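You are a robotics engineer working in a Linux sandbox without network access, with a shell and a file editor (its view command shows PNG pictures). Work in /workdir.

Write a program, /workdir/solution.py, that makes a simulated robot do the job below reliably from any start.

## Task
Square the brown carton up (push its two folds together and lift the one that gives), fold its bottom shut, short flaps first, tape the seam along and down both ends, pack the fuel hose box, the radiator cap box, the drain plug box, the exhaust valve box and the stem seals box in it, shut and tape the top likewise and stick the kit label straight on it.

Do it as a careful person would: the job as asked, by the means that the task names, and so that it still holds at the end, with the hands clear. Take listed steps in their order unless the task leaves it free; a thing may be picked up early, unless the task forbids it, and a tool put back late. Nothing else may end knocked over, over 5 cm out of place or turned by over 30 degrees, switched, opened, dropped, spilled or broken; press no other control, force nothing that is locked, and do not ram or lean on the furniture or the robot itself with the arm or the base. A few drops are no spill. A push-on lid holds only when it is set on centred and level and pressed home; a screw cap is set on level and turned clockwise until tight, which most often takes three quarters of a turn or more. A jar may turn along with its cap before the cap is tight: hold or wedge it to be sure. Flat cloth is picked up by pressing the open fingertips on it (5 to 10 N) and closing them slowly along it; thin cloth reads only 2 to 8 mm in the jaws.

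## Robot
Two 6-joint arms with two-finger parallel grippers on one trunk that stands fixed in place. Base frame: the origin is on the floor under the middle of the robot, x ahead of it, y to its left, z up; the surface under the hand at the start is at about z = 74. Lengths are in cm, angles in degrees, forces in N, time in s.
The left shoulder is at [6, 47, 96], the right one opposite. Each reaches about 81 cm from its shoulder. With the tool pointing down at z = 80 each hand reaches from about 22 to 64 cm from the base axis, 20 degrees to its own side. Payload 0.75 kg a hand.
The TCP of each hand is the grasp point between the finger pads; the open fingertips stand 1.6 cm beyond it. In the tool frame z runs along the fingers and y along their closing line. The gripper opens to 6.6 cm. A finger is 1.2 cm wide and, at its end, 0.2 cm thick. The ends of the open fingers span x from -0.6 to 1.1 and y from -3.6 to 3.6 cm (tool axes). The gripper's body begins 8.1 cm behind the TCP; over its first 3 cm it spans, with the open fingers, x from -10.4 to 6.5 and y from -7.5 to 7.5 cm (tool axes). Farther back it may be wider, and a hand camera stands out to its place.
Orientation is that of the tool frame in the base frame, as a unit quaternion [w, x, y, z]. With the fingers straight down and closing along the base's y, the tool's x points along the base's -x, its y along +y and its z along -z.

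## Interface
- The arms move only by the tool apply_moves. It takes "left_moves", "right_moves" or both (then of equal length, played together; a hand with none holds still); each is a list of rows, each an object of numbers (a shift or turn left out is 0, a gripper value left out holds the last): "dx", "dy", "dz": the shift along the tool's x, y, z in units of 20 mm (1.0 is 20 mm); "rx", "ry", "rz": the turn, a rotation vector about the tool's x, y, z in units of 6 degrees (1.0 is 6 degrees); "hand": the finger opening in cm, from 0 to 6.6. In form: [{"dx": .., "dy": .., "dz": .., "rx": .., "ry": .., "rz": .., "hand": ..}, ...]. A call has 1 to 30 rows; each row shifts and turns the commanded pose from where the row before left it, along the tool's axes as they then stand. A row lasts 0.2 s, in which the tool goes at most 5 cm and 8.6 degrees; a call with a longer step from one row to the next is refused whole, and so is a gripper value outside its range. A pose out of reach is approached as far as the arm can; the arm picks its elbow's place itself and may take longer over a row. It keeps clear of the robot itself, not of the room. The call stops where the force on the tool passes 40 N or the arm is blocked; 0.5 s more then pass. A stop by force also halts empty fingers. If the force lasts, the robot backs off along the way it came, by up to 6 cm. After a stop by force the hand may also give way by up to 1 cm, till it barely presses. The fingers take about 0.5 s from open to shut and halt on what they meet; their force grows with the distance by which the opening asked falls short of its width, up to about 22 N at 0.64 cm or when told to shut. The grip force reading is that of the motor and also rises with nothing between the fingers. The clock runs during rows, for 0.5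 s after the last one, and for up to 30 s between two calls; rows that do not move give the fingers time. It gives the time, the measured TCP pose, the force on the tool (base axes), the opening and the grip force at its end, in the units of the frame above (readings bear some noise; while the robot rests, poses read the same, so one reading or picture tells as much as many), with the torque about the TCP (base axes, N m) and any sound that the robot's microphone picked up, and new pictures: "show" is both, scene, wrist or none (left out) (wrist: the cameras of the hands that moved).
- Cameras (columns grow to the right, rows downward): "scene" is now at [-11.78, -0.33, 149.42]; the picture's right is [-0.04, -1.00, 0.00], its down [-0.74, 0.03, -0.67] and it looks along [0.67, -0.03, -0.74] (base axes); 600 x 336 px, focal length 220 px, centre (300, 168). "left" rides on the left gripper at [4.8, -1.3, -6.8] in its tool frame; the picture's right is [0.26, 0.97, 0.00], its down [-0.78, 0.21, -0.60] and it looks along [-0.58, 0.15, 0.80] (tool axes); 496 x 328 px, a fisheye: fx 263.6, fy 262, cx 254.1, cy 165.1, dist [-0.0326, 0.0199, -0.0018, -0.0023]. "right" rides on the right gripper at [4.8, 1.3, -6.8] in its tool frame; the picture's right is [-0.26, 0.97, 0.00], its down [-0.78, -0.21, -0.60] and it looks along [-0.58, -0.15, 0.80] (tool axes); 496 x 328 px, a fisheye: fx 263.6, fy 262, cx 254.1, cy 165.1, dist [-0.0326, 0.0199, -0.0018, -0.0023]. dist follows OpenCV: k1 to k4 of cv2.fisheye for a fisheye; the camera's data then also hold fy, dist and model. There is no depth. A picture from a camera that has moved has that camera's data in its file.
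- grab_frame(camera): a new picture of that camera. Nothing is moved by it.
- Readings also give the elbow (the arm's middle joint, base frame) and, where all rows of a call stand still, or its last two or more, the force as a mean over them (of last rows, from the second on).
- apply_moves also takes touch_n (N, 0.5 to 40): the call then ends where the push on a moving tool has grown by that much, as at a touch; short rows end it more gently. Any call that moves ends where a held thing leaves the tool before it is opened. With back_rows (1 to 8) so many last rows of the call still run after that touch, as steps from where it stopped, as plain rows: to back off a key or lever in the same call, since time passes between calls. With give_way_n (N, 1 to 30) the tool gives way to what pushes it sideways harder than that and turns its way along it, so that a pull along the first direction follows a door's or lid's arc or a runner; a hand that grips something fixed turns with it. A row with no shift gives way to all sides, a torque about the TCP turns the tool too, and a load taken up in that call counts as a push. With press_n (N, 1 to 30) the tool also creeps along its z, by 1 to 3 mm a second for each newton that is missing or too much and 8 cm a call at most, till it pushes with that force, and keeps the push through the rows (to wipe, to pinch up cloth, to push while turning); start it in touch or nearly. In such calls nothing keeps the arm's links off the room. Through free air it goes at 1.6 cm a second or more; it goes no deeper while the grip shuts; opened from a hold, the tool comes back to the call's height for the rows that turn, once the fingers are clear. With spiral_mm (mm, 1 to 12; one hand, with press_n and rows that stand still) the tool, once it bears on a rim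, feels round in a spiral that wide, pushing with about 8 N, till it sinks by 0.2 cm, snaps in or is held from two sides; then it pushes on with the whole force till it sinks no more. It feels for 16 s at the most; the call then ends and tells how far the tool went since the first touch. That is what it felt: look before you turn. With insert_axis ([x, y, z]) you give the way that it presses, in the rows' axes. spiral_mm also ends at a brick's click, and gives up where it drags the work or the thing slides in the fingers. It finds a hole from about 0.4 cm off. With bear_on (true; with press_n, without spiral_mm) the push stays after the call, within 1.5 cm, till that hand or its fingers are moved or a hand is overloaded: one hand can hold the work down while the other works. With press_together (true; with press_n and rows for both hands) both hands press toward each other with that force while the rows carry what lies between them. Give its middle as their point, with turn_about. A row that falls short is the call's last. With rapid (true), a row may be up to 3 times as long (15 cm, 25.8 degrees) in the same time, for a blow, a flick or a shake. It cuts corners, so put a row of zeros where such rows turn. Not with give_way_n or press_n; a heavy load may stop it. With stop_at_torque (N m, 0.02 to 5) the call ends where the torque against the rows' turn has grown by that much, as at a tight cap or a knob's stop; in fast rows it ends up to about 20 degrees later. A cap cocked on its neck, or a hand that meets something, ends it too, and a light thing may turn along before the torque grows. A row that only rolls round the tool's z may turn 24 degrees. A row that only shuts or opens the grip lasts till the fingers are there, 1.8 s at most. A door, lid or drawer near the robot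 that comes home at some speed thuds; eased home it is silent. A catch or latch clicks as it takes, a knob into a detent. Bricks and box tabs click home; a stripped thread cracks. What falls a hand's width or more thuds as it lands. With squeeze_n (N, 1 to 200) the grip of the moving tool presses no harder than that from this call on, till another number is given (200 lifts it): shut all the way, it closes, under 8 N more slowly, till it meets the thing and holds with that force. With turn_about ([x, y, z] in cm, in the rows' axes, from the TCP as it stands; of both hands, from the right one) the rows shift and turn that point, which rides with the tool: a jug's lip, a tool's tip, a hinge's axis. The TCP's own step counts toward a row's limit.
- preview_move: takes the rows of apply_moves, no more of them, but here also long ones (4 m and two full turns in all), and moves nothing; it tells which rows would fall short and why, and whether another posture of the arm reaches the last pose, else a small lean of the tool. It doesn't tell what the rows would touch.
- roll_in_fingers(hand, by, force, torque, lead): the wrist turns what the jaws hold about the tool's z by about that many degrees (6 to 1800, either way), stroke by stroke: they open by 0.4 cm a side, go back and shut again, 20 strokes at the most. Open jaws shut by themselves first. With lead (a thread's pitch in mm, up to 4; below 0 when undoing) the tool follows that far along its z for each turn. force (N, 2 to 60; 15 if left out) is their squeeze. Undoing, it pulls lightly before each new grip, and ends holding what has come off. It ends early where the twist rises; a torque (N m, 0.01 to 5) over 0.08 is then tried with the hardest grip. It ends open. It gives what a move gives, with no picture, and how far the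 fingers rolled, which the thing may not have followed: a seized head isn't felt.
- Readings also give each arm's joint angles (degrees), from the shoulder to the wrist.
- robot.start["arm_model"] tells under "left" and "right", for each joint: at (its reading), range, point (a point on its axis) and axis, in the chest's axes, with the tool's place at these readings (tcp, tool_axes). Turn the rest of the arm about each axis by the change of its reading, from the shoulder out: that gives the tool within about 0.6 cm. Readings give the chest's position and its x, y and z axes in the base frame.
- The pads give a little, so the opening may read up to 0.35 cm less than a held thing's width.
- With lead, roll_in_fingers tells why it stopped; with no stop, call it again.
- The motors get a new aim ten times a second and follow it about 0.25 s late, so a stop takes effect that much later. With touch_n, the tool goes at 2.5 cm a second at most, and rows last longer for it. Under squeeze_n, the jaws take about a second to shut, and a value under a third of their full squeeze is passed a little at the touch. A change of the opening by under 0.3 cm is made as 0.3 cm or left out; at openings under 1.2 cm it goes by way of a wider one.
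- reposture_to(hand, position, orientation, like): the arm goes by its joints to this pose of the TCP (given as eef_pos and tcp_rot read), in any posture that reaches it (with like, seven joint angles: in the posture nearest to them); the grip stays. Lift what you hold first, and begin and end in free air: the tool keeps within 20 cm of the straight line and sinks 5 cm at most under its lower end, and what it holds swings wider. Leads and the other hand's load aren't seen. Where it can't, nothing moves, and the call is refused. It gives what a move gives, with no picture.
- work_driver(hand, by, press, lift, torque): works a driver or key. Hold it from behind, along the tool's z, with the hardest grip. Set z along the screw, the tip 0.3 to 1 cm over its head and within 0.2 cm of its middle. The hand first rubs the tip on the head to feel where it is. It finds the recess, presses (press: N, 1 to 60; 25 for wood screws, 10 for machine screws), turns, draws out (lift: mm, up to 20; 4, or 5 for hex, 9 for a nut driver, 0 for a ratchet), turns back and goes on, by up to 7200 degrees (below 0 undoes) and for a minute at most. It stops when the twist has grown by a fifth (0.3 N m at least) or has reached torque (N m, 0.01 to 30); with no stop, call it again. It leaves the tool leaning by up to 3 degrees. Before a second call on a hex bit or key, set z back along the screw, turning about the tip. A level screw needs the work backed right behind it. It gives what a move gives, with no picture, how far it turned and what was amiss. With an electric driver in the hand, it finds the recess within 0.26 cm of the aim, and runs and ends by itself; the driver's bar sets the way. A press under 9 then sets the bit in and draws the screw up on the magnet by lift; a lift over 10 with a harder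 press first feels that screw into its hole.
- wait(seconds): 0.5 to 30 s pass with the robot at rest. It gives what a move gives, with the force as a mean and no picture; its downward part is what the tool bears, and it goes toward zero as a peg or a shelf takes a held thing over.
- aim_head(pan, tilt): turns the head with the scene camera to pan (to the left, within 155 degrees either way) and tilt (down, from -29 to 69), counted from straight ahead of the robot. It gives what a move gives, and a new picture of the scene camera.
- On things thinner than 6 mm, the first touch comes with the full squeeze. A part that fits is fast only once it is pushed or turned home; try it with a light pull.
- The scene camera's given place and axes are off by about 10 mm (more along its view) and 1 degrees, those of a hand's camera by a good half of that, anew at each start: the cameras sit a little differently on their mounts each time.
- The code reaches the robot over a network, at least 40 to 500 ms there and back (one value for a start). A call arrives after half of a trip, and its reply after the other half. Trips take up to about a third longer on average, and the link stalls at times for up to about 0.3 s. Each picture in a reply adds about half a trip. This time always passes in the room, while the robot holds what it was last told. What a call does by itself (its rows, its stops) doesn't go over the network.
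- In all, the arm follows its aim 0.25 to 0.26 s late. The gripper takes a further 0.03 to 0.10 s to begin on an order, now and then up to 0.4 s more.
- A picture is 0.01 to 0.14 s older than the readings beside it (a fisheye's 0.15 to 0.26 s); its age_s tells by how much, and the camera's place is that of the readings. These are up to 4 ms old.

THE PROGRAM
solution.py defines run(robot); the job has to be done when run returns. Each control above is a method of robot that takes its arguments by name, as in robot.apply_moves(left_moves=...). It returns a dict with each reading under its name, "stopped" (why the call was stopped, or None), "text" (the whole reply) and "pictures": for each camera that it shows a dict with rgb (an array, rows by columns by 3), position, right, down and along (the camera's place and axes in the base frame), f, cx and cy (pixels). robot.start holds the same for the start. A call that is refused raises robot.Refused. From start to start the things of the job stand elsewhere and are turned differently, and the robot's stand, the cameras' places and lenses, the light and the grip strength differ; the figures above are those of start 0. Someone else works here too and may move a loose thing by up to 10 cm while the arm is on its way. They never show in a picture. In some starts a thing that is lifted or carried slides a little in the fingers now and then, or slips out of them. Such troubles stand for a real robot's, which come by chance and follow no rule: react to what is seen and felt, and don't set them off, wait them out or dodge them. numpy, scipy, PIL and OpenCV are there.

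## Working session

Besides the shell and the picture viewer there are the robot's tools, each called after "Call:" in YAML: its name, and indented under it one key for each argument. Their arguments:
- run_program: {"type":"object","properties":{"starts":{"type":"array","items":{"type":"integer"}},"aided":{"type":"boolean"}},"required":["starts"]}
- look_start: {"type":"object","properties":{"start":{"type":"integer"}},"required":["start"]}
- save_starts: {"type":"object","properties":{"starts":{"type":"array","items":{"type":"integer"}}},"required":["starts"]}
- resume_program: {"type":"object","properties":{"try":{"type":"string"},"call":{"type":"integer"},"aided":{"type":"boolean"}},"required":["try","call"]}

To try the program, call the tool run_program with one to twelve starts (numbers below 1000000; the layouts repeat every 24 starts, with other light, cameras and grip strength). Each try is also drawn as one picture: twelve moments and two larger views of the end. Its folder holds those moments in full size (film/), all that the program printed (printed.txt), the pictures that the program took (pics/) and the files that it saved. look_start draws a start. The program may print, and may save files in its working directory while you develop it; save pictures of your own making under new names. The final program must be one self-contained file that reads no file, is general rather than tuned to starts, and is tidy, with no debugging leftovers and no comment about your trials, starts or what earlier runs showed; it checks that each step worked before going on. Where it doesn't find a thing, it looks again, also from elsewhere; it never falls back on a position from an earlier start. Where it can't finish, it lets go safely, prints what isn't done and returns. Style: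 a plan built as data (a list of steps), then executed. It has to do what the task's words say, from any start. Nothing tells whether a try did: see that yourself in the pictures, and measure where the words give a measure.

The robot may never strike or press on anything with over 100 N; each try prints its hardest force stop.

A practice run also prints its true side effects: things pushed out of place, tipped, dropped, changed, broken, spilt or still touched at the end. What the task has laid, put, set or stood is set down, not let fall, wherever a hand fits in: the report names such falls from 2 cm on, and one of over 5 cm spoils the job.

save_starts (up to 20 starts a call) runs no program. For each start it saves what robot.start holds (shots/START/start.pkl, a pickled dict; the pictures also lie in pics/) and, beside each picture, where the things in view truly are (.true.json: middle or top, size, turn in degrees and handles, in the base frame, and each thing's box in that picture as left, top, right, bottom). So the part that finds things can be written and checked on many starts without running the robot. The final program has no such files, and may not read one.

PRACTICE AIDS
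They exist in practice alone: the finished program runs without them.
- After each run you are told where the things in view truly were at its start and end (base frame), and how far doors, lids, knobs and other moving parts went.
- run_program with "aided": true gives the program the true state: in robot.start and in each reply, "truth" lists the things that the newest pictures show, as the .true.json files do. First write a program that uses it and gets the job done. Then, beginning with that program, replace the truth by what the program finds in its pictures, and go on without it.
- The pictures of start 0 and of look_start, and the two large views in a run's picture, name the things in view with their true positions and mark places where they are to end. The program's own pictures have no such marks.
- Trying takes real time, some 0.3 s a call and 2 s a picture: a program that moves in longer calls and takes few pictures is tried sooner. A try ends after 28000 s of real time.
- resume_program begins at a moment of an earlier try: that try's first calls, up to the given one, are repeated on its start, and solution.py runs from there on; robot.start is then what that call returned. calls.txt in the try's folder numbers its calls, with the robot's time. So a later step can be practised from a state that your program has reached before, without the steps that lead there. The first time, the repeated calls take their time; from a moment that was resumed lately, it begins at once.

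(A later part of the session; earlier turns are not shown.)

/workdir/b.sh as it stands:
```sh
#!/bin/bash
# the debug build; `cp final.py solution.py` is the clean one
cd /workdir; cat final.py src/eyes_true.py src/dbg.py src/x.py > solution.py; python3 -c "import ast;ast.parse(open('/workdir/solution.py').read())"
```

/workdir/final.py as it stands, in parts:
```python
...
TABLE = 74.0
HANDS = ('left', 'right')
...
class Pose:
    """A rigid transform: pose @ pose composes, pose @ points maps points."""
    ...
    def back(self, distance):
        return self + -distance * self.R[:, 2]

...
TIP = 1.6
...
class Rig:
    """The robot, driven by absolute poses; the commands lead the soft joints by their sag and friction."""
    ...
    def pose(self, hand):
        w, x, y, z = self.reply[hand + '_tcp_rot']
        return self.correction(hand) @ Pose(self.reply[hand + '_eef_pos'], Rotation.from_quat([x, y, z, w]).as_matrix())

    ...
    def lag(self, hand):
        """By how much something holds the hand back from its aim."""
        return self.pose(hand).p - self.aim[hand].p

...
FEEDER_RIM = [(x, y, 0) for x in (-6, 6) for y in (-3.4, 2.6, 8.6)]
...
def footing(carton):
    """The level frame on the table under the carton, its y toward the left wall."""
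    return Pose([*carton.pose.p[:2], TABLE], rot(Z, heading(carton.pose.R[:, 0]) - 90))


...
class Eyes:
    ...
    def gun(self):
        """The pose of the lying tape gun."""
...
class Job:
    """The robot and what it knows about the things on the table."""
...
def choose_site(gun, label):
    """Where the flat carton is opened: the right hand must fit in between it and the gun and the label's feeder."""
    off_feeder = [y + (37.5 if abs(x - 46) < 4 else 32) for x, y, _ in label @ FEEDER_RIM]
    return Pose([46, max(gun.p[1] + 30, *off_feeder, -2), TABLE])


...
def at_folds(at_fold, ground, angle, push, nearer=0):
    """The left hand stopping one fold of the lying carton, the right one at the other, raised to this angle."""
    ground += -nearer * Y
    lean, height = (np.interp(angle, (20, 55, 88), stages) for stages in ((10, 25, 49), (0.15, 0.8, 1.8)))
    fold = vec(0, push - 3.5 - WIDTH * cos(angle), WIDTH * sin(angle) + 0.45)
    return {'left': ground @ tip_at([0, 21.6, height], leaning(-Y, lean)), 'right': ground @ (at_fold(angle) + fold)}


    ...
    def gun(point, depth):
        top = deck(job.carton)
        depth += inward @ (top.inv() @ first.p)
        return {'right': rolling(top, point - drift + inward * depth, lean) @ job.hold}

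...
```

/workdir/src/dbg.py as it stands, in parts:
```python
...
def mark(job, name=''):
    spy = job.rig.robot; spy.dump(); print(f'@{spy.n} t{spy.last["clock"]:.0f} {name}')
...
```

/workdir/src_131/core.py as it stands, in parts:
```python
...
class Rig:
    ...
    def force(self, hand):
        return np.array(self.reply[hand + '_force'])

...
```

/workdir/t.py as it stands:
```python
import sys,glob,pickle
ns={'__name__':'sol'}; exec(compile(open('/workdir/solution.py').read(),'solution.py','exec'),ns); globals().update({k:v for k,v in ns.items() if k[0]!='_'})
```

```bash
cd /workdir && python3 - <<'EOF'
s=open('final.py').read()
old='''    off_feeder = [y + (37.5 if abs(x - 46) < 4 else 32) for x, y, _ in label @ FEEDER_RIM]
    return Pose([46, max(gun.p[1] + 30, *off_feeder, -2), TABLE])
'''
new='''    off_gun = gun.p[1] + (37.5 if abs(gun.p[0] - 46) < 6 else 30)
    off_feeder = [y + (37.5 if abs(x - 46) < 4 else 32) for x, y, _ in label @ FEEDER_RIM]
    return Pose([46, max(off_gun, *off_feeder, -2), TABLE])
'''
assert old in s; s=s.replace(old,new)
old="((10, 25, 49), (0.15, 0.8, 1.8)))"; assert old in s
s=s.replace(old,"((10, 25, 49), (-0.25, 0.6, 1.8)))")
open('final.py','w').write(s)
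EOF
cat > src/x.py <<'EOF'
UNTIL = '2 stand_up'; TRIES = 3
_x_mv = Rig.move
def _x_move(s, paths, **k):
    top = traceback.extract_stack()[-2].name == 'break_open'
    try: _x_mv(s, paths, **k)
    finally:
        if top and k.get('speed') in (8, 4, 5):
            print(f'  v{k["speed"]}', *[f'{h[0]} tip {s.pose(h).back(-TIP).p[2] - TABLE:.2f} lag {s.lag(h)} F{np.linalg.norm(s.force(h)):.0f}' for h in HANDS])
Rig.move = _x_move
_x_sc = Job.see_carton
def _x_see(job):
    c = _x_sc(job)
    if traceback.extract_stack()[-2].name == 'break_open': mark(job, f'seen sq {c.square:.1f} at {footing(c).p[:2]} site {job.site.p[1]:.1f}')
    return c
Job.see_carton = _x_see
EOF
./b.sh
```

```text
(no output)
```

Call:
resume_program:
  try: "156_start6015"
  call: 163
  aided: true

```text
start 6015: the program ran to its end; ended at 376 s after 12 calls; force stops 0; side effects: none; picture: runs/159_start6015/film.png
truly, at the start (base frame, cm): brown carton middle [31.9, -1.6, 74.2], turned -90.0 degrees; fuel hose box middle [52.4, -8.0, 76.0], turned -119.0 degrees; brown carton inside top [27.4, -1.6, 82.8], turned -90.0 degrees; radiator cap box middle [38.8, 27.2, 76.0], turned -124.0 degrees; drain plug box middle [26.9, 20.0, 75.3], turned -76.0 degrees; exhaust valve box middle [62.4, 16.9, 75.4], turned -177.0 degrees; stem seals box middle [31.9, 42.4, 75.1], turned -74.0 degrees; kit label middle [42.2, -41.7, 81.5], turned -87.0 degrees; brown carton back wall middle [32.0, -18.6, 75.2], turned to 178.0 degrees (shut 90.0, open 0.0); brown carton back top flap middle [41.4, -18.5, 75.2], turned to 0.0 degrees (shut 90.0, open 0.0); brown carton back bottom flap middle [22.6, -18.7, 75.2], turned to 0.0 degrees (shut 90.0, open 0.0); brown carton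 left wall middle [31.9, 1.9, 74.9], turned to 2.0 degrees (shut 90.0, open 0.0); brown carton front top flap middle [41.3, -1.6, 74.2], turned to 0.0 degrees (shut 90.0, open 0.0); brown carton front bottom flap middle [22.5, -1.7, 74.2], turned to 0.0 degrees (shut 90.0, open 0.0); brown carton left top flap middle [40.9, 2.0, 74.9], turned to 0.0 degrees (shut 90.0, open 0.0); brown carton left bottom flap middle [22.9, 1.8, 74.9], turned to 0.0 degrees (shut 90.0, open 0.0)
truly, at the end (base frame, cm): brown carton middle [45.6, 10.9, 74.2], turned -91.0 degrees; fuel hose box middle [54.4, 44.2, 76.0], turned -90.0 degrees; brown carton inside top [41.1, 11.0, 82.8], turned -91.0 degrees; radiator cap box middle [44.4, 54.1, 76.0], turned -90.0 degrees; drain plug box middle [32.4, 55.8, 75.3], turned 0.0 degrees; exhaust valve box middle [58.5, 55.6, 75.4], turned 180.0 degrees; stem seals box middle [31.9, 42.4, 75.1], turned -74.0 degrees; kit label middle [42.2, -41.7, 81.5], turned -87.0 degrees; brown carton left bottom flap middle [36.7, 15.9, 78.9], turned to 0.0 degrees (shut 90.0, open 0.0); label feeder middle [44.8, -41.5, 77.7], turned -87.0 degrees; red tape gun middle [29.2, -51.0, 76.9], turned 89.0 degrees; brown carton left wall middle [45.7, 15.8, 78.9], turned to 31.1 degrees (shut 90.0, open 0.0); brown carton right bottom flap middle [36.3, -8.3, 78.6], turned to -0.0 degrees (shut 90.0, open 0.0); brown carton front bottom flap middle [36.2, 11.1, 74.2], turned to 0.0 degrees (shut 90.0, open 0.0); brown carton back bottom flap middle [36.0, -3.4, 83.3], turned to 0.0 degrees (shut 90.0, open 0.0); brown carton right wall middle [45.3, -8.4, 78.6], turned to 31.1 degrees (shut 90.0, open 0.0)
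truly, parts that move: brown carton back wall turns from 90 (shut) to 0 (open) degrees: 178 at the start, 79 to 178 on the way, 79 at the end; brown carton back top flap turns from 90 (shut) to 0 (open) degrees: 0 at the start, 0 to 0 on the way, 0 at the end; brown carton back bottom flap turns from 90 (shut) to 0 (open) degrees: 0 at the start, 0 to 0 on the way, 0 at the end; brown carton left wall turns from 90 (shut) to 0 (open) degrees: 2 at the start, 2 to 101 on the way, 31.1 at the end; brown carton front top flap turns from 90 (shut) to 0 (open) degrees: 0 at the start, 0 to 0 on the way, 0 at the end; brown carton front bottom flap turns from 90 (shut) to 0 (open) degrees: 0 at the start, 0 to 0 on the way, 0 at the end; brown carton left top flap turns from 90 (shut) to 0 (open) degrees: 0 at the start, 0 to 0 on the way, 0 at the end; brown carton left bottom flap turns from 90 (shut) to 0 (open) degrees: 0 at the start, 0 to 0 on the way, 0 at the end
```

```bash
cd /workdir && cut -c1-200 runs/159_start6015/printed.txt | grep -v "^     T:"; sed -i "1s/.*/TRIES = 8/" src/x.py; ./b.sh; ./dry.py 131 2>&1 | tail -3 | cut -c1-200
```

```text
resumed 0.13100000000000633 (163, 3) ../156_start6015/state3.pkl
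@164 t352 seen sq 2.0 at [45.8  2.1] site 2.3
  v8 l tip -0.04 lag [ 0.1 -0.1  0.2] F3 r tip 0.62 lag [-0.1  0.   0.2] F9
  v4 l tip -0.07 lag [ 0.1 -0.1  0.2] F7 r tip 0.59 lag [ 0.2 -0.3  0.1] F9
  v4 l tip -0.04 lag [0.6 0.9 0.2] F18 r tip 0.56 lag [ 0.8 -1.3  0.1] F15
  v4 l tip 0.56 lag [ 0.2  0.6 -0.2] F6 r tip 14.44 lag [ 0.5 -0.5  0.4] F11
@171 t363 seen sq 57.2 at [45.8  7.5] site 2.3
  v5 l tip 1.86 lag [0.3 0.5 0.1] F6 r tip 17.19 lag [ 0.7 -0.3  1.5] F13
@175 t376 seen sq 32.4 at [45.3  4.3] site 2.3
@175 t376 2 break_open
DONE
END call 175                                                                                                                                                                                            
    with open('state3.pkl', 'ab') as f: pickle.dump((_key(s.last), s.n, s.step, s.truth, pickle.dumps(s.job)), f)
                                                                                         ~~~~~~~~~~~~^^^^^^^
AttributeError: Can't get local object 'dry.<locals>.Blind'
```

```bash
cd /workdir && cp src/x.py /tmp/x_keep.py && : > src/x.py && ./b.sh && ./dry.py 131 2>&1 | tail -6 | cut -c1-200; cp /tmp/x_keep.py src/x.py; ./b.sh; head -2 src/x.py
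```

```text
3 true_up 4 left true_up:1418 [71.0, 18.0, 74.0, -8.0, 82.0, 171.0]
dry ok _start2030 1029 37607.247 148
3 true_up 2 left true_up:1418 [70.0, 13.0, 82.0, -11.0, 82.0, 173.0]
dry ok _start2056 1102 40910.269 150
3 true_up 2 left true_up:1418 [70.0, 20.0, 71.0, -7.0, 85.0, 173.0]
dry ok _start2063 1082 41137.574 148
TRIES = 8
_x_mv = Rig.move
```

Call:
run_program:
  starts: [6025,6026,6028,6031,6032,6033,6034,6035,6036,6037,6041,6042]
  aided: true

```text
start 6025: the program ran to its end; ended at 1200 s after 629 calls; force stops 0; side effects: none; picture: runs/160_start6025/film.png
truly, at the start (base frame, cm): brown carton middle [45.4, -4.6, 74.2], turned -104.0 degrees; fuel hose box middle [43.6, 32.1, 76.0], turned -37.0 degrees; brown carton inside top [41.0, -3.5, 82.8], turned -104.0 degrees; radiator cap box middle [38.1, 45.1, 76.0], turned 112.0 degrees; drain plug box middle [34.7, 22.9, 75.3], turned 1.0 degrees; exhaust valve box middle [52.3, 15.8, 75.4], turned 106.0 degrees; stem seals box middle [31.3, 31.8, 75.1], turned 11.0 degrees; kit label middle [55.9, -44.1, 81.5], turned -66.0 degrees; brown carton left bottom flap middle [37.5, 1.0, 74.9], turned to 0.0 degrees (shut 90.0, open 0.0); brown carton front bottom flap middle [36.3, -2.3, 74.2], turned to 0.0 degrees (shut 90.0, open 0.0); brown carton left wall middle [46.2, -1.1, 74.9], turned to 2.0 degrees (shut 90.0, open 0.0); brown carton back bottom flap middle [32.2, -18.8, 75.2], turned to 0.0 degrees (shut 90.0, open 0.0); brown carton back wall middle [41.4, -21.1, 75.2], turned to 178.0 degrees (shut 90.0, open 0.0); brown carton left top flap middle [54.9, -3.3, 74.9], turned to 0.0 degrees (shut 90.0, open 0.0); brown carton front top flap middle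 [54.5, -6.8, 74.2], turned to 0.0 degrees (shut 90.0, open 0.0); brown carton back top flap middle [50.5, -23.3, 75.2], turned to 0.0 degrees (shut 90.0, open 0.0)
truly, at the end (base frame, cm): brown carton middle [41.2, -2.4, 79.2], turned -41.0 degrees; fuel hose box middle [33.7, -9.5, 76.5], turned 49.0 degrees; brown carton inside top [35.5, -8.9, 74.8], turned -41.0 degrees; radiator cap box middle [29.1, -5.2, 79.3], turned -130.0 degrees; drain plug box middle [29.0, -5.2, 76.0], turned 49.0 degrees; exhaust valve box middle [37.1, -12.2, 76.0], turned -131.0 degrees; stem seals box middle [34.3, -9.6, 79.6], turned 49.0 degrees; kit label middle [32.3, -11.9, 84.5], turned -131.0 degrees; brown carton back top flap middle [32.9, -12.5, 84.3], turned to 90.1 degrees (shut 90.0, open 0.0); brown carton right top flap middle [41.5, -14.3, 83.9], turned to 90.0 degrees (shut 90.0, open 0.0); brown carton back wall middle [30.1, -15.7, 79.2], turned to 91.6 degrees (shut 90.0, open 0.0); red tape gun middle [37.3, -47.1, 76.9], turned 70.0 degrees; brown carton right wall middle [44.8, -17.1, 79.2], turned to 88.5 degrees (shut 90.0, open 0.0); brown carton front top flap middle [38.3, -5.6, 84.3], turned to 90.2 degrees (shut 90.0, open 0.0); brown carton left top flap middle [29.8, -3.8, 83.9], turned to 89.9 degrees (shut 90.0, open 0.0); brown carton right bottom flap middle [41.5, -14.3, 74.5], turned to 89.7 degrees (shut 90.0, open 0.0)
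truly, parts that move: brown carton left bottom flap turns from 90 (shut) to 0 (open) degrees: 0 at the start, -16.4 to 168.2 on the way, 89.7 at the end; brown carton front bottom flap turns from 90 (shut) to 0 (open) degrees: 0 at the start, -1.8 to 90.5 on the way, 90 at the end; brown carton left wall turns from 90 (shut) to 0 (open) degrees: 2 at the start, 2 to 112.6 on the way, 88.5 at the end; brown carton back bottom flap turns from 90 (shut) to 0 (open) degrees: 0 at the start, -4.8 to 90.4 on the way, 90 at the end; brown carton back wall turns from 90 (shut) to 0 (open) degrees: 178 at the start, 67.4 to 178 on the way, 91.6 at the end; brown carton left top flap turns from 90 (shut) to 0 (open) degrees: 0 at the start, -64.9 to 96.1 on the way, 89.9 at the end; brown carton front top flap turns from 90 (shut) to 0 (open) degrees: 0 at the start, -57.3 to 90.3 on the way, 90.2 at the end; brown carton back top flap turns from 90 (shut) to 0 (open) degrees: 0 at the start, -59.4 to 90.3 on the way, 90.1 at the end

start 6026: the program ran to its end; ended at 1249 s after 626 calls; force stops 0; side effects: none; picture: runs/160_start6026/film.png
truly, at the start (base frame, cm): fuel hose box middle [49.7, 32.6, 76.0], turned -1.0 degrees; brown carton inside top [42.7, 3.8, 82.8], turned -96.0 degrees; radiator cap box middle [42.2, 21.4, 76.0], turned -96.0 degrees; drain plug box middle [32.1, 23.6, 75.3], turned -151.0 degrees; exhaust valve box middle [61.5, 33.3, 75.4], turned -142.0 degrees; stem seals box middle [51.0, 25.0, 75.1], turned 68.0 degrees; kit label middle [58.5, -45.5, 81.5], turned -90.0 degrees; brown carton back bottom flap middle [36.0, -12.6, 75.2], turned to 0.0 degrees (shut 90.0, open 0.0); brown carton left bottom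 flap middle [38.6, 7.8, 74.9], turned to 0.0 degrees (shut 90.0, open 0.0); brown carton front bottom flap middle [37.8, 4.3, 74.2], turned to 0.0 degrees (shut 90.0, open 0.0); brown carton left wall middle [47.5, 6.8, 74.9], turned to 2.0 degrees (shut 90.0, open 0.0); brown carton back wall middle [45.3, -13.6, 75.2], turned to 178.0 degrees (shut 90.0, open 0.0); brown carton left top flap middle [56.5, 5.8, 74.9], turned to 0.0 degrees (shut 90.0, open 0.0); brown carton back top flap middle [54.6, -14.6, 75.2], turned to 0.0 degrees (shut 90.0, open 0.0); brown carton front top flap middle [56.5, 2.2, 74.2], turned to 0.0 degrees (shut 90.0, open 0.0)
truly, at the end (base frame, cm): brown carton middle [42.3, -0.3, 79.2], turned -36.0 degrees; fuel hose box middle [35.4, -7.9, 76.5], turned 54.0 degrees; brown carton inside top [37.2, -7.3, 74.8], turned -36.0 degrees; radiator cap box middle [30.1, -4.4, 79.3], turned -127.0 degrees; drain plug box middle [30.5, -4.4, 76.0], turned -126.0 degrees; exhaust valve box middle [39.0, -10.4, 76.0], turned -126.0 degrees; stem seals box middle [36.2, -7.8, 79.6], turned -127.0 degrees; kit label middle [34.0, -10.7, 84.5], turned -126.0 degrees; brown carton back top flap middle [34.8, -11.0, 84.3], turned to 89.8 degrees (shut 90.0, open 0.0); red tape gun middle [34.8, -45.4, 76.9], turned 90.0 degrees; brown carton back wall middle [32.3, -14.5, 79.2], turned to 91.1 degrees (shut 90.0, open 0.0); brown carton right top flap middle [43.6, -12.1, 83.9], turned to 89.9 degrees (shut 90.0, open 0.0); brown carton right wall middle [47.1, -14.6, 79.2], turned to 88.9 degrees (shut 90.0, open 0.0); brown carton front top flap middle [39.7, -3.8, 84.3], turned to 90.2 degrees (shut 90.0, open 0.0); brown carton left top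 flap middle [31.0, -2.7, 83.9], turned to 89.9 degrees (shut 90.0, open 0.0); brown carton back bottom flap middle [34.8, -11.0, 74.2], turned to 90.0 degrees (shut 90.0, open 0.0)
truly, parts that move: brown carton back bottom flap turns from 90 (shut) to 0 (open) degrees: 0 at the start, -4.7 to 90.3 on the way, 90 at the end; brown carton left bottom flap turns from 90 (shut) to 0 (open) degrees: 0 at the start, -10.1 to 161 on the way, 89.7 at the end; brown carton front bottom flap turns from 90 (shut) to 0 (open) degrees: 0 at the start, -2.4 to 90.3 on the way, 90 at the end; brown carton left wall turns from 90 (shut) to 0 (open) degrees: 2 at the start, 2 to 109.6 on the way, 88.9 at the end; brown carton back wall turns from 90 (shut) to 0 (open) degrees: 178 at the start, 70.4 to 178 on the way, 91.1 at the end; brown carton left top flap turns from 90 (shut) to 0 (open) degrees: 0 at the start, -64.9 to 95.4 on the way, 89.9 at the end; brown carton back top flap turns from 90 (shut) to 0 (open) degrees: 0 at the start, -60.1 to 90.3 on the way, 89.8 at the end; brown carton front top flap turns from 90 (shut) to 0 (open) degrees: 0 at the start, -57.4 to 90.3 on the way, 90.2 at the end

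start 6028: the program ran to its end; ended at 1338 s after 604 calls; force stops 0; side effects: none; picture: runs/160_start6028/film.png
truly, at the start (base frame, cm): brown carton middle [47.0, 1.6, 74.2], turned -106.0 degrees; fuel hose box middle [49.8, 21.7, 76.0], turned 117.0 degrees; brown carton inside top [42.7, 2.8, 82.8], turned -106.0 degrees; radiator cap box middle [39.6, 21.4, 76.0], turned 63.0 degrees; drain plug box middle [28.7, 20.7, 75.3], turned 23.0 degrees; exhaust valve box middle [53.4, 35.7, 75.4], turned 96.0 degrees; stem seals box middle [42.4, 34.3, 75.1], turned 178.0 degrees; kit label middle [53.3, -44.9, 81.5], turned -81.0 degrees; brown carton back bottom flap middle [33.4, -12.2, 75.2], turned to 0.0 degrees (shut 90.0, open 0.0); brown carton back wall middle [42.4, -14.7, 75.2], turned to 178.0 degrees (shut 90.0, open 0.0); brown carton front bottom flap middle [38.0, 4.2, 74.2], turned to 0.0 degrees (shut 90.0, open 0.0); brown carton left bottom flap middle [39.3, 7.5, 74.9], turned to 0.0 degrees (shut 90.0, open 0.0); brown carton back top flap middle [51.4, -17.3, 75.2], turned to 0.0 degrees (shut 90.0, open 0.0); brown carton left wall middle [48.0, 5.0, 74.9], turned to 2.0 degrees (shut 90.0, open 0.0); brown carton front top flap middle [56.0, -0.9, 74.2], turned to 0.0 degrees (shut 90.0, open 0.0); brown carton left top flap middle [56.6, 2.6, 74.9], turned to 0.0 degrees (shut 90.0, open 0.0)
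truly, at the end (base frame, cm): brown carton middle [40.5, -2.4, 79.2], turned -39.0 degrees; fuel hose box middle [33.5, -9.4, 76.5], turned 51.0 degrees; brown carton inside top [35.0, -9.1, 74.8], turned -39.0 degrees; radiator cap box middle [28.7, -5.5, 79.3], turned 50.0 degrees; drain plug box middle [28.9, -5.6, 76.0], turned 50.0 degrees; exhaust valve box middle [37.1, -11.9, 76.0], turned 52.0 degrees; stem seals box middle [34.3, -9.6, 79.6], turned -129.0 degrees; kit label middle [32.0, -12.6, 84.5], turned -130.0 degrees; brown carton back top flap middle [32.7, -12.8, 84.3], turned to 89.9 degrees (shut 90.0, open 0.0); red tape gun middle [36.1, -42.4, 76.9], turned 68.0 degrees; brown carton right top flap middle [41.3, -14.4, 83.3], turned to 98.1 degrees (shut 90.0, open 0.0); brown carton back wall middle [29.9, -16.1, 79.2], turned to 91.7 degrees (shut 90.0, open 0.0); brown carton right wall middle [44.7, -17.0, 79.2], turned to 88.3 degrees (shut 90.0, open 0.0); brown carton front top flap middle [37.8, -5.7, 84.3], turned to 90.2 degrees (shut 90.0, open 0.0); brown carton left top flap middle [29.2, -4.2, 83.9], turned to 89.9 degrees (shut 90.0, open 0.0); brown carton back bottom flap middle [32.7, -12.8, 74.2], turned to 90.0 degrees (shut 90.0, open 0.0)
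truly, parts that move: brown carton back bottom flap turns from 90 (shut) to 0 (open) degrees: 0 at the start, -4.6 to 90.6 on the way, 90 at the end; brown carton back wall turns from 90 (shut) to 0 (open) degrees: 178 at the start, 69.2 to 178 on the way, 91.7 at the end; brown carton front bottom flap turns from 90 (shut) to 0 (open) degrees: 0 at the start, -1.5 to 90.5 on the way, 90 at the end; brown carton left bottom flap turns from 90 (shut) to 0 (open) degrees: 0 at the start, -10.1 to 172 on the way, 89.7 at the end; brown carton back top flap turns from 90 (shut) to 0 (open) degrees: 0 at the start, -60.3 to 90.5 on the way, 89.9 at the end; brown carton left wall turns from 90 (shut) to 0 (open) degrees: 2 at the start, 2 to 110.8 on the way, 88.3 at the end; brown carton front top flap turns from 90 (shut) to 0 (open) degrees: 0 at the start, -59.6 to 90.3 on the way, 90.2 at the end; brown carton left top flap turns from 90 (shut) to 0 (open) degrees: 0 at the start, -63.5 to 95.2 on the way, 89.9 at the end

start 6031: the program ran to its end; ended at 1159 s after 571 calls; force stops 0; side effects: none; picture: runs/160_start6031/film.png
truly, at the start (base frame, cm): brown carton middle [38.3, 6.0, 74.2], turned -65.0 degrees; fuel hose box middle [57.3, 24.3, 76.0], turned -76.0 degrees; brown carton inside top [34.3, 4.1, 82.8], turned -65.0 degrees; radiator cap box middle [27.1, 52.5, 76.0], turned 109.0 degrees; drain plug box middle [27.7, 25.7, 75.3], turned 114.0 degrees; exhaust valve box middle [38.4, 26.0, 75.4], turned -146.0 degrees; stem seals box middle [38.4, 38.0, 75.1], turned -105.0 degrees; kit label middle [66.3, -35.4, 81.5], turned -119.0 degrees; brown carton left bottom flap middle [28.7, 5.4, 74.9], turned to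 0.0 degrees (shut 90.0, open 0.0); brown carton front bottom flap middle [29.8, 2.0, 74.2], turned to 0.0 degrees (shut 90.0, open 0.0); brown carton left wall middle [36.8, 9.2, 74.9], turned to 2.0 degrees (shut 90.0, open 0.0); brown carton back bottom flap middle [37.0, -13.4, 75.2], turned to 0.0 degrees (shut 90.0, open 0.0); brown carton back wall middle [45.5, -9.4, 75.2], turned to 178.0 degrees (shut 90.0, open 0.0); brown carton left top flap middle [45.0, 13.0, 74.9], turned to 0.0 degrees (shut 90.0, open 0.0); brown carton front top flap middle [46.8, 10.0, 74.2], turned to 0.0 degrees (shut 90.0, open 0.0); brown carton back top flap middle [54.0, -5.4, 75.2], turned to 0.0 degrees (shut 90.0, open 0.0)
truly, at the end (base frame, cm): brown carton middle [40.1, -2.4, 79.2], turned -39.0 degrees; fuel hose box middle [33.0, -9.4, 76.5], turned 51.0 degrees; brown carton inside top [34.6, -9.1, 74.8], turned -39.0 degrees; radiator cap box middle [28.0, -5.4, 79.3], turned -129.0 degrees; drain plug box middle [28.3, -5.2, 76.0], turned -130.0 degrees; exhaust valve box middle [36.4, -11.9, 76.0], turned -129.0 degrees; stem seals box middle [33.4, -9.7, 79.6], turned -131.0 degrees; kit label middle [31.3, -12.2, 84.5], turned -126.0 degrees; brown carton back top flap middle [32.3, -12.8, 84.3], turned to 90.2 degrees (shut 90.0, open 0.0); brown carton right top flap middle [40.9, -14.4, 83.3], turned to 98.7 degrees (shut 90.0, open 0.0); brown carton back wall middle [29.6, -16.2, 79.2], turned to 91.9 degrees (shut 90.0, open 0.0); red tape gun middle [42.7, -41.9, 76.9], turned 91.0 degrees; brown carton right wall middle [44.3, -17.0, 79.2], turned to 88.1 degrees (shut 90.0, open 0.0); brown carton front top flap middle [37.4, -5.7, 84.3], turned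 to 90.2 degrees (shut 90.0, open 0.0); brown carton left top flap middle [28.8, -4.2, 83.9], turned to 89.9 degrees (shut 90.0, open 0.0); brown carton back bottom flap middle [32.3, -12.8, 74.2], turned to 90.0 degrees (shut 90.0, open 0.0)
truly, parts that move: brown carton left bottom flap turns from 90 (shut) to 0 (open) degrees: 0 at the start, -10.6 to 172 on the way, 89.7 at the end; brown carton front bottom flap turns from 90 (shut) to 0 (open) degrees: 0 at the start, -2.2 to 90.6 on the way, 90 at the end; brown carton left wall turns from 90 (shut) to 0 (open) degrees: 2 at the start, 2 to 110.6 on the way, 88.1 at the end; brown carton back bottom flap turns from 90 (shut) to 0 (open) degrees: 0 at the start, -4.9 to 90.5 on the way, 90 at the end; brown carton back wall turns from 90 (shut) to 0 (open) degrees: 178 at the start, 69.4 to 178 on the way, 91.9 at the end; brown carton left top flap turns from 90 (shut) to 0 (open) degrees: 0 at the start, -64.4 to 95.6 on the way, 89.9 at the end; brown carton front top flap turns from 90 (shut) to 0 (open) degrees: 0 at the start, -58.5 to 90.3 on the way, 90.2 at the end; brown carton back top flap turns from 90 (shut) to 0 (open) degrees: 0 at the start, -61.3 to 90.5 on the way, 90.2 at the end

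start 6032: the program ran to its end; ended at 1223 s after 578 calls; force stops 0; side effects: none; picture: runs/160_start6032/film.png
truly, at the start (base frame, cm): brown carton middle [47.9, 1.1, 74.2], turned -89.0 degrees; fuel hose box middle [54.7, 47.5, 76.0], turned -164.0 degrees; brown carton inside top [43.4, 1.0, 82.8], turned -89.0 degrees; radiator cap box middle [38.3, 34.1, 76.0], turned 63.0 degrees; drain plug box middle [39.3, 20.2, 75.3], turned -126.0 degrees; exhaust valve box middle [64.4, 30.7, 75.4], turned 114.0 degrees; stem seals box middle [68.0, 14.7, 75.1], turned -94.0 degrees; kit label middle [59.8, -43.7, 81.5], turned -95.0 degrees; brown carton back bottom flap middle [38.8, -16.1, 75.2], turned to 0.0 degrees (shut 90.0, open 0.0); brown carton front bottom flap middle [38.5, 0.9, 74.2], turned to 0.0 degrees (shut 90.0, open 0.0); brown carton back wall middle [48.2, -15.9, 75.2], turned to 178.0 degrees (shut 90.0, open 0.0); brown carton left bottom flap middle [38.8, 4.5, 74.9], turned to 0.0 degrees (shut 90.0, open 0.0); brown carton left wall middle [47.8, 4.6, 74.9], turned to 2.0 degrees (shut 90.0, open 0.0); brown carton back top flap middle [57.6, -15.7, 75.2], turned to 0.0 degrees (shut 90.0, open 0.0); brown carton front top flap middle [57.3, 1.3, 74.2], turned to 0.0 degrees (shut 90.0, open 0.0); brown carton left top flap middle [56.8, 4.8, 74.9], turned to 0.0 degrees (shut 90.0, open 0.0)
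truly, at the end (base frame, cm): brown carton middle [40.5, -2.0, 79.2], turned -39.0 degrees; fuel hose box middle [33.6, -9.2, 76.3], turned -127.0 degrees; brown carton inside top [35.1, -8.8, 74.8], turned -39.0 degrees; radiator cap box middle [28.9, -5.4, 79.3], turned 52.0 degrees; drain plug box middle [29.1, -5.5, 76.0], turned -128.0 degrees; exhaust valve box middle [37.6, -12.5, 76.1], turned -128.0 degrees; stem seals box middle [34.1, -9.6, 79.4], turned -128.0 degrees; kit label middle [32.9, -12.5, 84.5], turned -129.0 degrees; brown carton back top flap middle [32.7, -12.5, 84.3], turned to 90.2 degrees (shut 90.0, open 0.0); brown carton right top flap middle [41.4, -14.0, 83.3], turned to 98.3 degrees (shut 90.0, open 0.0); brown carton back wall middle [30.0, -15.9, 79.2], turned to 91.7 degrees (shut 90.0, open 0.0); brown carton right wall middle [44.8, -16.6, 79.2], turned to 88.3 degrees (shut 90.0, open 0.0); red tape gun middle [44.5, -48.2, 76.9], turned 96.0 degrees; brown carton front top flap middle [37.8, -5.4, 84.3], turned to 90.2 degrees (shut 90.0, open 0.0); brown carton left top flap middle [29.2, -4.0, 83.9], turned to 89.9 degrees (shut 90.0, open 0.0); brown carton back bottom flap middle [32.7, -12.5, 74.2], turned to 90.0 degrees (shut 90.0, open 0.0)
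truly, parts that move: brown carton back bottom flap turns from 90 (shut) to 0 (open) degrees: 0 at the start, -5 to 90.6 on the way, 90 at the end; brown carton front bottom flap turns from 90 (shut) to 0 (open) degrees: 0 at the start, -1.5 to 90.6 on the way, 90 at the end; brown carton back wall turns from 90 (shut) to 0 (open) degrees: 178 at the start, 72.1 to 178 on the way, 91.7 at the end; brown carton left bottom flap turns from 90 (shut) to 0 (open) degrees: 0 at the start, -10 to 172 on the way, 89.7 at the end; brown carton left wall turns from 90 (shut) to 0 (open) degrees: 2 at the start, 2 to 107.9 on the way, 88.3 at the end; brown carton back top flap turns from 90 (shut) to 0 (open) degrees: 0 at the start, -57.7 to 90.5 on the way, 90.2 at the end; brown carton front top flap turns from 90 (shut) to 0 (open) degrees: 0 at the start, -61.6 to 90.3 on the way, 90.2 at the end; brown carton left top flap turns from 90 (shut) to 0 (open) degrees: 0 at the start, -64.3 to 96.5 on the way, 89.9 at the end

start 6033: the program ran to its end; ended at 1087 s after 565 calls; force stops 0; side effects: none; picture: runs/160_start6033/film.png
truly, at the start (base frame, cm): brown carton middle [48.8, -0.5, 74.2], turned -95.0 degrees; fuel hose box middle [47.3, 24.7, 76.0], turned 106.0 degrees; brown carton inside top [44.3, -0.1, 82.8], turned -95.0 degrees; radiator cap box middle [53.3, 37.6, 76.0], turned 115.0 degrees; drain plug box middle [61.8, 19.3, 75.3], turned -108.0 degrees; exhaust valve box middle [34.5, 22.2, 75.4], turned 125.0 degrees; stem seals box middle [40.9, 36.3, 75.1], turned 65.0 degrees; kit label middle [51.8, -41.4, 81.5], turned -123.0 degrees; brown carton back bottom flap middle [37.8, -16.6, 75.2], turned to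 0.0 degrees (shut 90.0, open 0.0); brown carton front bottom flap middle [39.4, 0.4, 74.2], turned to 0.0 degrees (shut 90.0, open 0.0); brown carton back wall middle [47.2, -17.4, 75.2], turned to 178.0 degrees (shut 90.0, open 0.0); brown carton left bottom flap middle [40.1, 3.8, 74.9], turned to 0.0 degrees (shut 90.0, open 0.0); brown carton left wall middle [49.1, 3.0, 74.9], turned to 2.0 degrees (shut 90.0, open 0.0); brown carton back top flap middle [56.5, -18.3, 75.2], turned to 0.0 degrees (shut 90.0, open 0.0); brown carton front top flap middle [58.1, -1.4, 74.2], turned to 0.0 degrees (shut 90.0, open 0.0); brown carton left top flap middle [58.1, 2.1, 74.9], turned to 0.0 degrees (shut 90.0, open 0.0)
truly, at the end (base frame, cm): brown carton middle [39.7, -1.6, 79.2], turned -39.0 degrees; fuel hose box middle [32.9, -8.7, 76.5], turned -129.0 degrees; brown carton inside top [34.3, -8.4, 74.8], turned -39.0 degrees; radiator cap box middle [28.0, -4.7, 79.3], turned -129.0 degrees; drain plug box middle [28.3, -4.9, 76.0], turned -130.0 degrees; exhaust valve box middle [36.3, -11.4, 76.0], turned -129.0 degrees; stem seals box middle [33.3, -9.1, 79.6], turned 51.0 degrees; kit label middle [31.0, -11.6, 84.5], turned -126.0 degrees; brown carton back top flap middle [31.9, -12.1, 84.3], turned to 90.2 degrees (shut 90.0, open 0.0); brown carton right top flap middle [40.5, -13.5, 83.9], turned to 89.9 degrees (shut 90.0, open 0.0); brown carton back wall middle [29.2, -15.5, 79.2], turned to 91.6 degrees (shut 90.0, open 0.0); red tape gun middle [36.6, -46.3, 76.9], turned 84.0 degrees; brown carton right wall middle [44.0, -16.1, 79.2], turned to 88.4 degrees (shut 90.0, open 0.0); brown carton front top flap middle [37.0, -5.0, 84.3], turned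 to 90.2 degrees (shut 90.0, open 0.0); brown carton left top flap middle [28.4, -3.6, 83.9], turned to 89.9 degrees (shut 90.0, open 0.0); brown carton back bottom flap middle [31.9, -12.1, 74.2], turned to 90.0 degrees (shut 90.0, open 0.0)
truly, parts that move: brown carton back bottom flap turns from 90 (shut) to 0 (open) degrees: 0 at the start, -5.2 to 90.4 on the way, 90 at the end; brown carton front bottom flap turns from 90 (shut) to 0 (open) degrees: 0 at the start, -1.5 to 90.5 on the way, 90 at the end; brown carton back wall turns from 90 (shut) to 0 (open) degrees: 178 at the start, 69.6 to 178 on the way, 91.6 at the end; brown carton left bottom flap turns from 90 (shut) to 0 (open) degrees: 0 at the start, -10.7 to 166.9 on the way, 89.7 at the end; brown carton left wall turns from 90 (shut) to 0 (open) degrees: 2 at the start, 2 to 110.4 on the way, 88.4 at the end; brown carton back top flap turns from 90 (shut) to 0 (open) degrees: 0 at the start, -58.8 to 90.3 on the way, 90.2 at the end; brown carton front top flap turns from 90 (shut) to 0 (open) degrees: 0 at the start, -63 to 90.3 on the way, 90.2 at the end; brown carton left top flap turns from 90 (shut) to 0 (open) degrees: 0 at the start, -63.2 to 95.6 on the way, 89.9 at the end

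start 6034: the program ran to its end; ended at 1104 s after 597 calls; force stops 0; side effects: none; picture: runs/160_start6034/film.png
truly, at the start (base frame, cm): brown carton middle [38.5, -1.5, 74.2], turned -90.0 degrees; fuel hose box middle [57.8, 19.4, 76.0], turned -56.0 degrees; brown carton inside top [34.0, -1.5, 82.8], turned -90.0 degrees; radiator cap box middle [46.7, 39.3, 76.0], turned -6.0 degrees; drain plug box middle [28.4, 23.8, 75.3], turned 175.0 degrees; exhaust valve box middle [44.6, 22.2, 75.4], turned -15.0 degrees; stem seals box middle [30.8, 40.0, 75.1], turned -112.0 degrees; kit label middle [53.5, -50.5, 81.5], turned -90.0 degrees; brown carton left wall middle [38.5, 2.0, 74.9], turned to 2.0 degrees (shut 90.0, open 0.0); brown carton front bottom flap middle [29.1, -1.5, 74.2], turned to 0.0 degrees (shut 90.0, open 0.0); brown carton left bottom flap middle [29.5, 2.0, 74.9], turned to 0.0 degrees (shut 90.0, open 0.0); brown carton back wall middle [38.5, -18.5, 75.2], turned to 178.0 degrees (shut 90.0, open 0.0); brown carton back bottom flap middle [29.1, -18.5, 75.2], turned to 0.0 degrees (shut 90.0, open 0.0); brown carton front top flap middle [47.9, -1.5, 74.2], turned to 0.0 degrees (shut 90.0, open 0.0); brown carton left top flap middle [47.5, 2.0, 74.9], turned to 0.0 degrees (shut 90.0, open 0.0); brown carton back top flap middle [47.9, -18.5, 75.2], turned to 0.0 degrees (shut 90.0, open 0.0)
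truly, at the end (base frame, cm): brown carton middle [40.7, -1.4, 79.2], turned -40.0 degrees; fuel hose box middle [33.7, -8.4, 76.5], turned 51.0 degrees; brown carton inside top [35.1, -8.0, 74.8], turned -40.0 degrees; radiator cap box middle [28.8, -4.4, 79.3], turned 50.0 degrees; drain plug box middle [28.9, -4.6, 76.0], turned 50.0 degrees; exhaust valve box middle [36.7, -11.1, 76.0], turned 52.0 degrees; stem seals box middle [33.9, -9.0, 79.6], turned -130.0 degrees; kit label middle [32.1, -11.5, 84.5], turned -130.0 degrees; brown carton back top flap middle [32.7, -11.8, 84.3], turned to 90.2 degrees (shut 90.0, open 0.0); brown carton right top flap middle [41.3, -13.4, 83.9], turned to 90.5 degrees (shut 90.0, open 0.0); brown carton back wall middle [30.0, -15.1, 79.2], turned to 92.0 degrees (shut 90.0, open 0.0); red tape gun middle [30.6, -49.8, 76.9], turned 91.0 degrees; brown carton right wall middle [44.7, -16.1, 79.2], turned to 88.0 degrees (shut 90.0, open 0.0); brown carton front top flap middle [37.9, -4.7, 84.3], turned to 90.2 degrees (shut 90.0, open 0.0); brown carton left top flap middle [29.4, -3.1, 83.9], turned to 90.0 degrees (shut 90.0, open 0.0); brown carton right bottom flap middle [41.3, -13.4, 74.5], turned to 89.7 degrees (shut 90.0, open 0.0)
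truly, parts that move: brown carton left wall turns from 90 (shut) to 0 (open) degrees: 2 at the start, 2 to 114.1 on the way, 88 at the end; brown carton front bottom flap turns from 90 (shut) to 0 (open) degrees: 0 at the start, -1.5 to 90.6 on the way, 90 at the end; brown carton left bottom flap turns from 90 (shut) to 0 (open) degrees: 0 at the start, -10.4 to 164.9 on the way, 89.7 at the end; brown carton back wall turns from 90 (shut) to 0 (open) degrees: 178 at the start, 65.9 to 178 on the way, 92 at the end; brown carton back bottom flap turns from 90 (shut) to 0 (open) degrees: 0 at the start, -6.1 to 90.4 on the way, 90 at the end; brown carton front top flap turns from 90 (shut) to 0 (open) degrees: 0 at the start, -56.2 to 90.3 on the way, 90.2 at the end; brown carton left top flap turns from 90 (shut) to 0 (open) degrees: 0 at the start, -64.7 to 96.5 on the way, 90 at the end; brown carton back top flap turns from 90 (shut) to 0 (open) degrees: 0 at the start, -60.1 to 90.3 on the way, 90.2 at the end

start 6035: the program ran to its end; ended at 1198 s after 594 calls; force stops 0; side effects: none; picture: runs/160_start6035/film.png
truly, at the start (base frame, cm): brown carton middle [42.2, 5.7, 74.2], turned -103.0 degrees; fuel hose box middle [52.0, 38.5, 76.0], turned -80.0 degrees; brown carton inside top [37.9, 6.7, 82.8], turned -103.0 degrees; radiator cap box middle [31.4, 49.8, 76.0], turned 28.0 degrees; drain plug box middle [40.8, 37.3, 75.3], turned 167.0 degrees; exhaust valve box middle [64.2, 25.9, 75.4], turned -120.0 degrees; stem seals box middle [60.4, 35.7, 75.1], turned -13.0 degrees; kit label middle [53.4, -29.6, 81.5], turned -91.0 degrees; brown carton front bottom flap middle [33.1, 7.8, 74.2], turned to 0.0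 degrees (shut 90.0, open 0.0); brown carton left bottom flap middle [34.3, 11.2, 74.9], turned to 0.0 degrees (shut 90.0, open 0.0); brown carton left wall middle [43.0, 9.1, 74.9], turned to 2.0 degrees (shut 90.0, open 0.0); brown carton back bottom flap middle [29.2, -8.7, 75.2], turned to 0.0 degrees (shut 90.0, open 0.0); brown carton back wall middle [38.4, -10.9, 75.2], turned to 178.0 degrees (shut 90.0, open 0.0); brown carton front top flap middle [51.4, 3.5, 74.2], turned to 0.0 degrees (shut 90.0, open 0.0); brown carton left top flap middle [51.8, 7.0, 74.9], turned to 0.0 degrees (shut 90.0, open 0.0); brown carton back top flap middle [47.5, -13.0, 75.2], turned to 0.0 degrees (shut 90.0, open 0.0)
truly, at the end (base frame, cm): brown carton middle [38.6, 1.0, 79.2], turned -31.0 degrees; fuel hose box middle [32.7, -6.7, 76.3], turned -120.0 degrees; brown carton inside top [34.1, -6.4, 74.8], turned -31.0 degrees; radiator cap box middle [27.7, -4.0, 79.3], turned 58.0 degrees; drain plug box middle [27.4, -3.7, 76.0], turned -123.0 degrees; exhaust valve box middle [36.4, -9.2, 76.0], turned -121.0 degrees; stem seals box middle [33.5, -7.3, 79.4], turned 58.0 degrees; kit label middle [32.1, -10.6, 84.5], turned -122.0 degrees; red tape gun middle [38.0, -42.3, 76.9], turned 91.0 degrees; brown carton back top flap middle [32.1, -10.4, 84.3], turned to 90.1 degrees (shut 90.0, open 0.0); brown carton back wall middle [29.9, -14.0, 79.2], turned to 91.4 degrees (shut 90.0, open 0.0); brown carton right top flap middle [40.9, -10.7, 83.9], turned to 90.0 degrees (shut 90.0, open 0.0); brown carton right wall middle [44.6, -12.8, 79.2], turned to 88.6 degrees (shut 90.0, open 0.0); brown carton front top flap middle [36.3, -2.7, 84.3], turned to 90.2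 degrees (shut 90.0, open 0.0); label feeder middle [56.1, -29.6, 77.7], turned -91.0 degrees; brown carton left top flap middle [27.6, -2.4, 83.9], turned to 89.9 degrees (shut 90.0, open 0.0)
truly, parts that move: brown carton front bottom flap turns from 90 (shut) to 0 (open) degrees: 0 at the start, -1.5 to 90.3 on the way, 90 at the end; brown carton left bottom flap turns from 90 (shut) to 0 (open) degrees: 0 at the start, -10.3 to 162.1 on the way, 89.7 at the end; brown carton left wall turns from 90 (shut) to 0 (open) degrees: 2 at the start, 2 to 110.9 on the way, 88.6 at the end; brown carton back bottom flap turns from 90 (shut) to 0 (open) degrees: 0 at the start, -5.6 to 90.3 on the way, 90 at the end; brown carton back wall turns from 90 (shut) to 0 (open) degrees: 178 at the start, 69 to 178 on the way, 91.4 at the end; brown carton front top flap turns from 90 (shut) to 0 (open) degrees: 0 at the start, -61.4 to 90.3 on the way, 90.2 at the end; brown carton left top flap turns from 90 (shut) to 0 (open) degrees: 0 at the start, -64.9 to 97.4 on the way, 89.9 at the end; brown carton back top flap turns from 90 (shut) to 0 (open) degrees: 0 at the start, -61.2 to 90.3 on the way, 90.1 at the end

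start 6036: the program ran to its end; ended at 1219 s after 562 calls; force stops 0; side effects: none; picture: runs/160_start6036/film.png
truly, at the start (base frame, cm): brown carton middle [34.4, 8.9, 74.2], turned -81.0 degrees; fuel hose box middle [46.9, 27.6, 76.0], turned 152.0 degrees; brown carton inside top [30.0, 8.2, 82.8], turned -81.0 degrees; radiator cap box middle [44.8, 45.4, 76.0], turned -115.0 degrees; drain plug box middle [32.7, 30.0, 75.3], turned -56.0 degrees; exhaust valve box middle [63.5, 33.6, 75.4], turned 7.0 degrees; stem seals box middle [59.6, 40.6, 75.1], turned 93.0 degrees; kit label middle [56.4, -36.2, 81.5], turned -105.0 degrees; brown carton front bottom flap middle [25.2, 7.4, 74.2], turned to 0.0 degrees (shut 90.0, open 0.0); brown carton back bottom flap middle [27.9, -9.3, 75.2], turned to 0.0 degrees (shut 90.0, open 0.0); brown carton left bottom flap middle [25.0, 11.0, 74.9], turned to 0.0 degrees (shut 90.0, open 0.0); brown carton back wall middle [37.1, -7.9, 75.2], turned to 178.0 degrees (shut 90.0, open 0.0); brown carton left wall middle [33.9, 12.4, 74.9], turned to 2.0 degrees (shut 90.0, open 0.0); brown carton front top flap middle [43.7, 10.4, 74.2], turned to 0.0 degrees (shut 90.0, open 0.0); brown carton back top flap middle [46.4, -6.4, 75.2], turned to 0.0 degrees (shut 90.0, open 0.0); brown carton left top flap middle [42.8, 13.8, 74.9], turned to 0.0 degrees (shut 90.0, open 0.0)
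truly, at the end (base frame, cm): brown carton middle [40.7, -1.3, 79.2], turned -39.0 degrees; fuel hose box middle [33.7, -8.5, 76.5], turned -127.0 degrees; brown carton inside top [35.2, -8.1, 74.8], turned -39.0 degrees; radiator cap box middle [28.9, -4.5, 79.3], turned -128.0 degrees; drain plug box middle [28.9, -4.6, 76.0], turned 52.0 degrees; exhaust valve box middle [37.2, -10.9, 76.0], turned 53.0 degrees; stem seals box middle [34.3, -8.6, 79.6], turned -128.0 degrees; kit label middle [32.0, -11.2, 84.5], turned -127.0 degrees; brown carton back top flap middle [32.9, -11.8, 84.3], turned to 90.2 degrees (shut 90.0, open 0.0); red tape gun middle [41.7, -42.3, 76.9], turned 89.0 degrees; brown carton right top flap middle [41.5, -13.3, 83.4], turned to 96.4 degrees (shut 90.0, open 0.0); brown carton back wall middle [30.2, -15.2, 79.2], turned to 91.9 degrees (shut 90.0, open 0.0); brown carton right wall middle [44.9, -15.9, 79.2], turned to 88.1 degrees (shut 90.0, open 0.0); brown carton front top flap middle [38.0, -4.7, 84.3], turned to 90.2 degrees (shut 90.0, open 0.0); brown carton left top flap middle [29.4, -3.2, 83.9], turned to 89.9 degrees (shut 90.0, open 0.0); brown carton right bottom flap middle [41.5, -13.3, 74.5], turned to 89.7 degrees (shut 90.0, open 0.0)
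truly, parts that move: brown carton front bottom flap turns from 90 (shut) to 0 (open) degrees: 0 at the start, -1.5 to 90.3 on the way, 90 at the end; brown carton back bottom flap turns from 90 (shut) to 0 (open) degrees: 0 at the start, -5.6 to 90.3 on the way, 90 at the end; brown carton left bottom flap turns from 90 (shut) to 0 (open) degrees: 0 at the start, -11.3 to 163 on the way, 89.7 at the end; brown carton back wall turns from 90 (shut) to 0 (open) degrees: 178 at the start, 69.7 to 178 on the way, 91.9 at the end; brown carton left wall turns from 90 (shut) to 0 (open) degrees: 2 at the start, 2 to 110.3 on the way, 88.1 at the end; brown carton front top flap turns from 90 (shut) to 0 (open) degrees: 0 at the start, -54.8 to 90.3 on the way, 90.2 at the end; brown carton back top flap turns from 90 (shut) to 0 (open) degrees: 0 at the start, -61.4 to 90.5 on the way, 90.2 at the end; brown carton left top flap turns from 90 (shut) to 0 (open) degrees: 0 at the start, -66.1 to 97.8 on the way, 89.9 at the end

start 6037: the program ran to its end; ended at 1448 s after 678 calls; force stops 0; side effects: none; picture: runs/160_start6037/film.png
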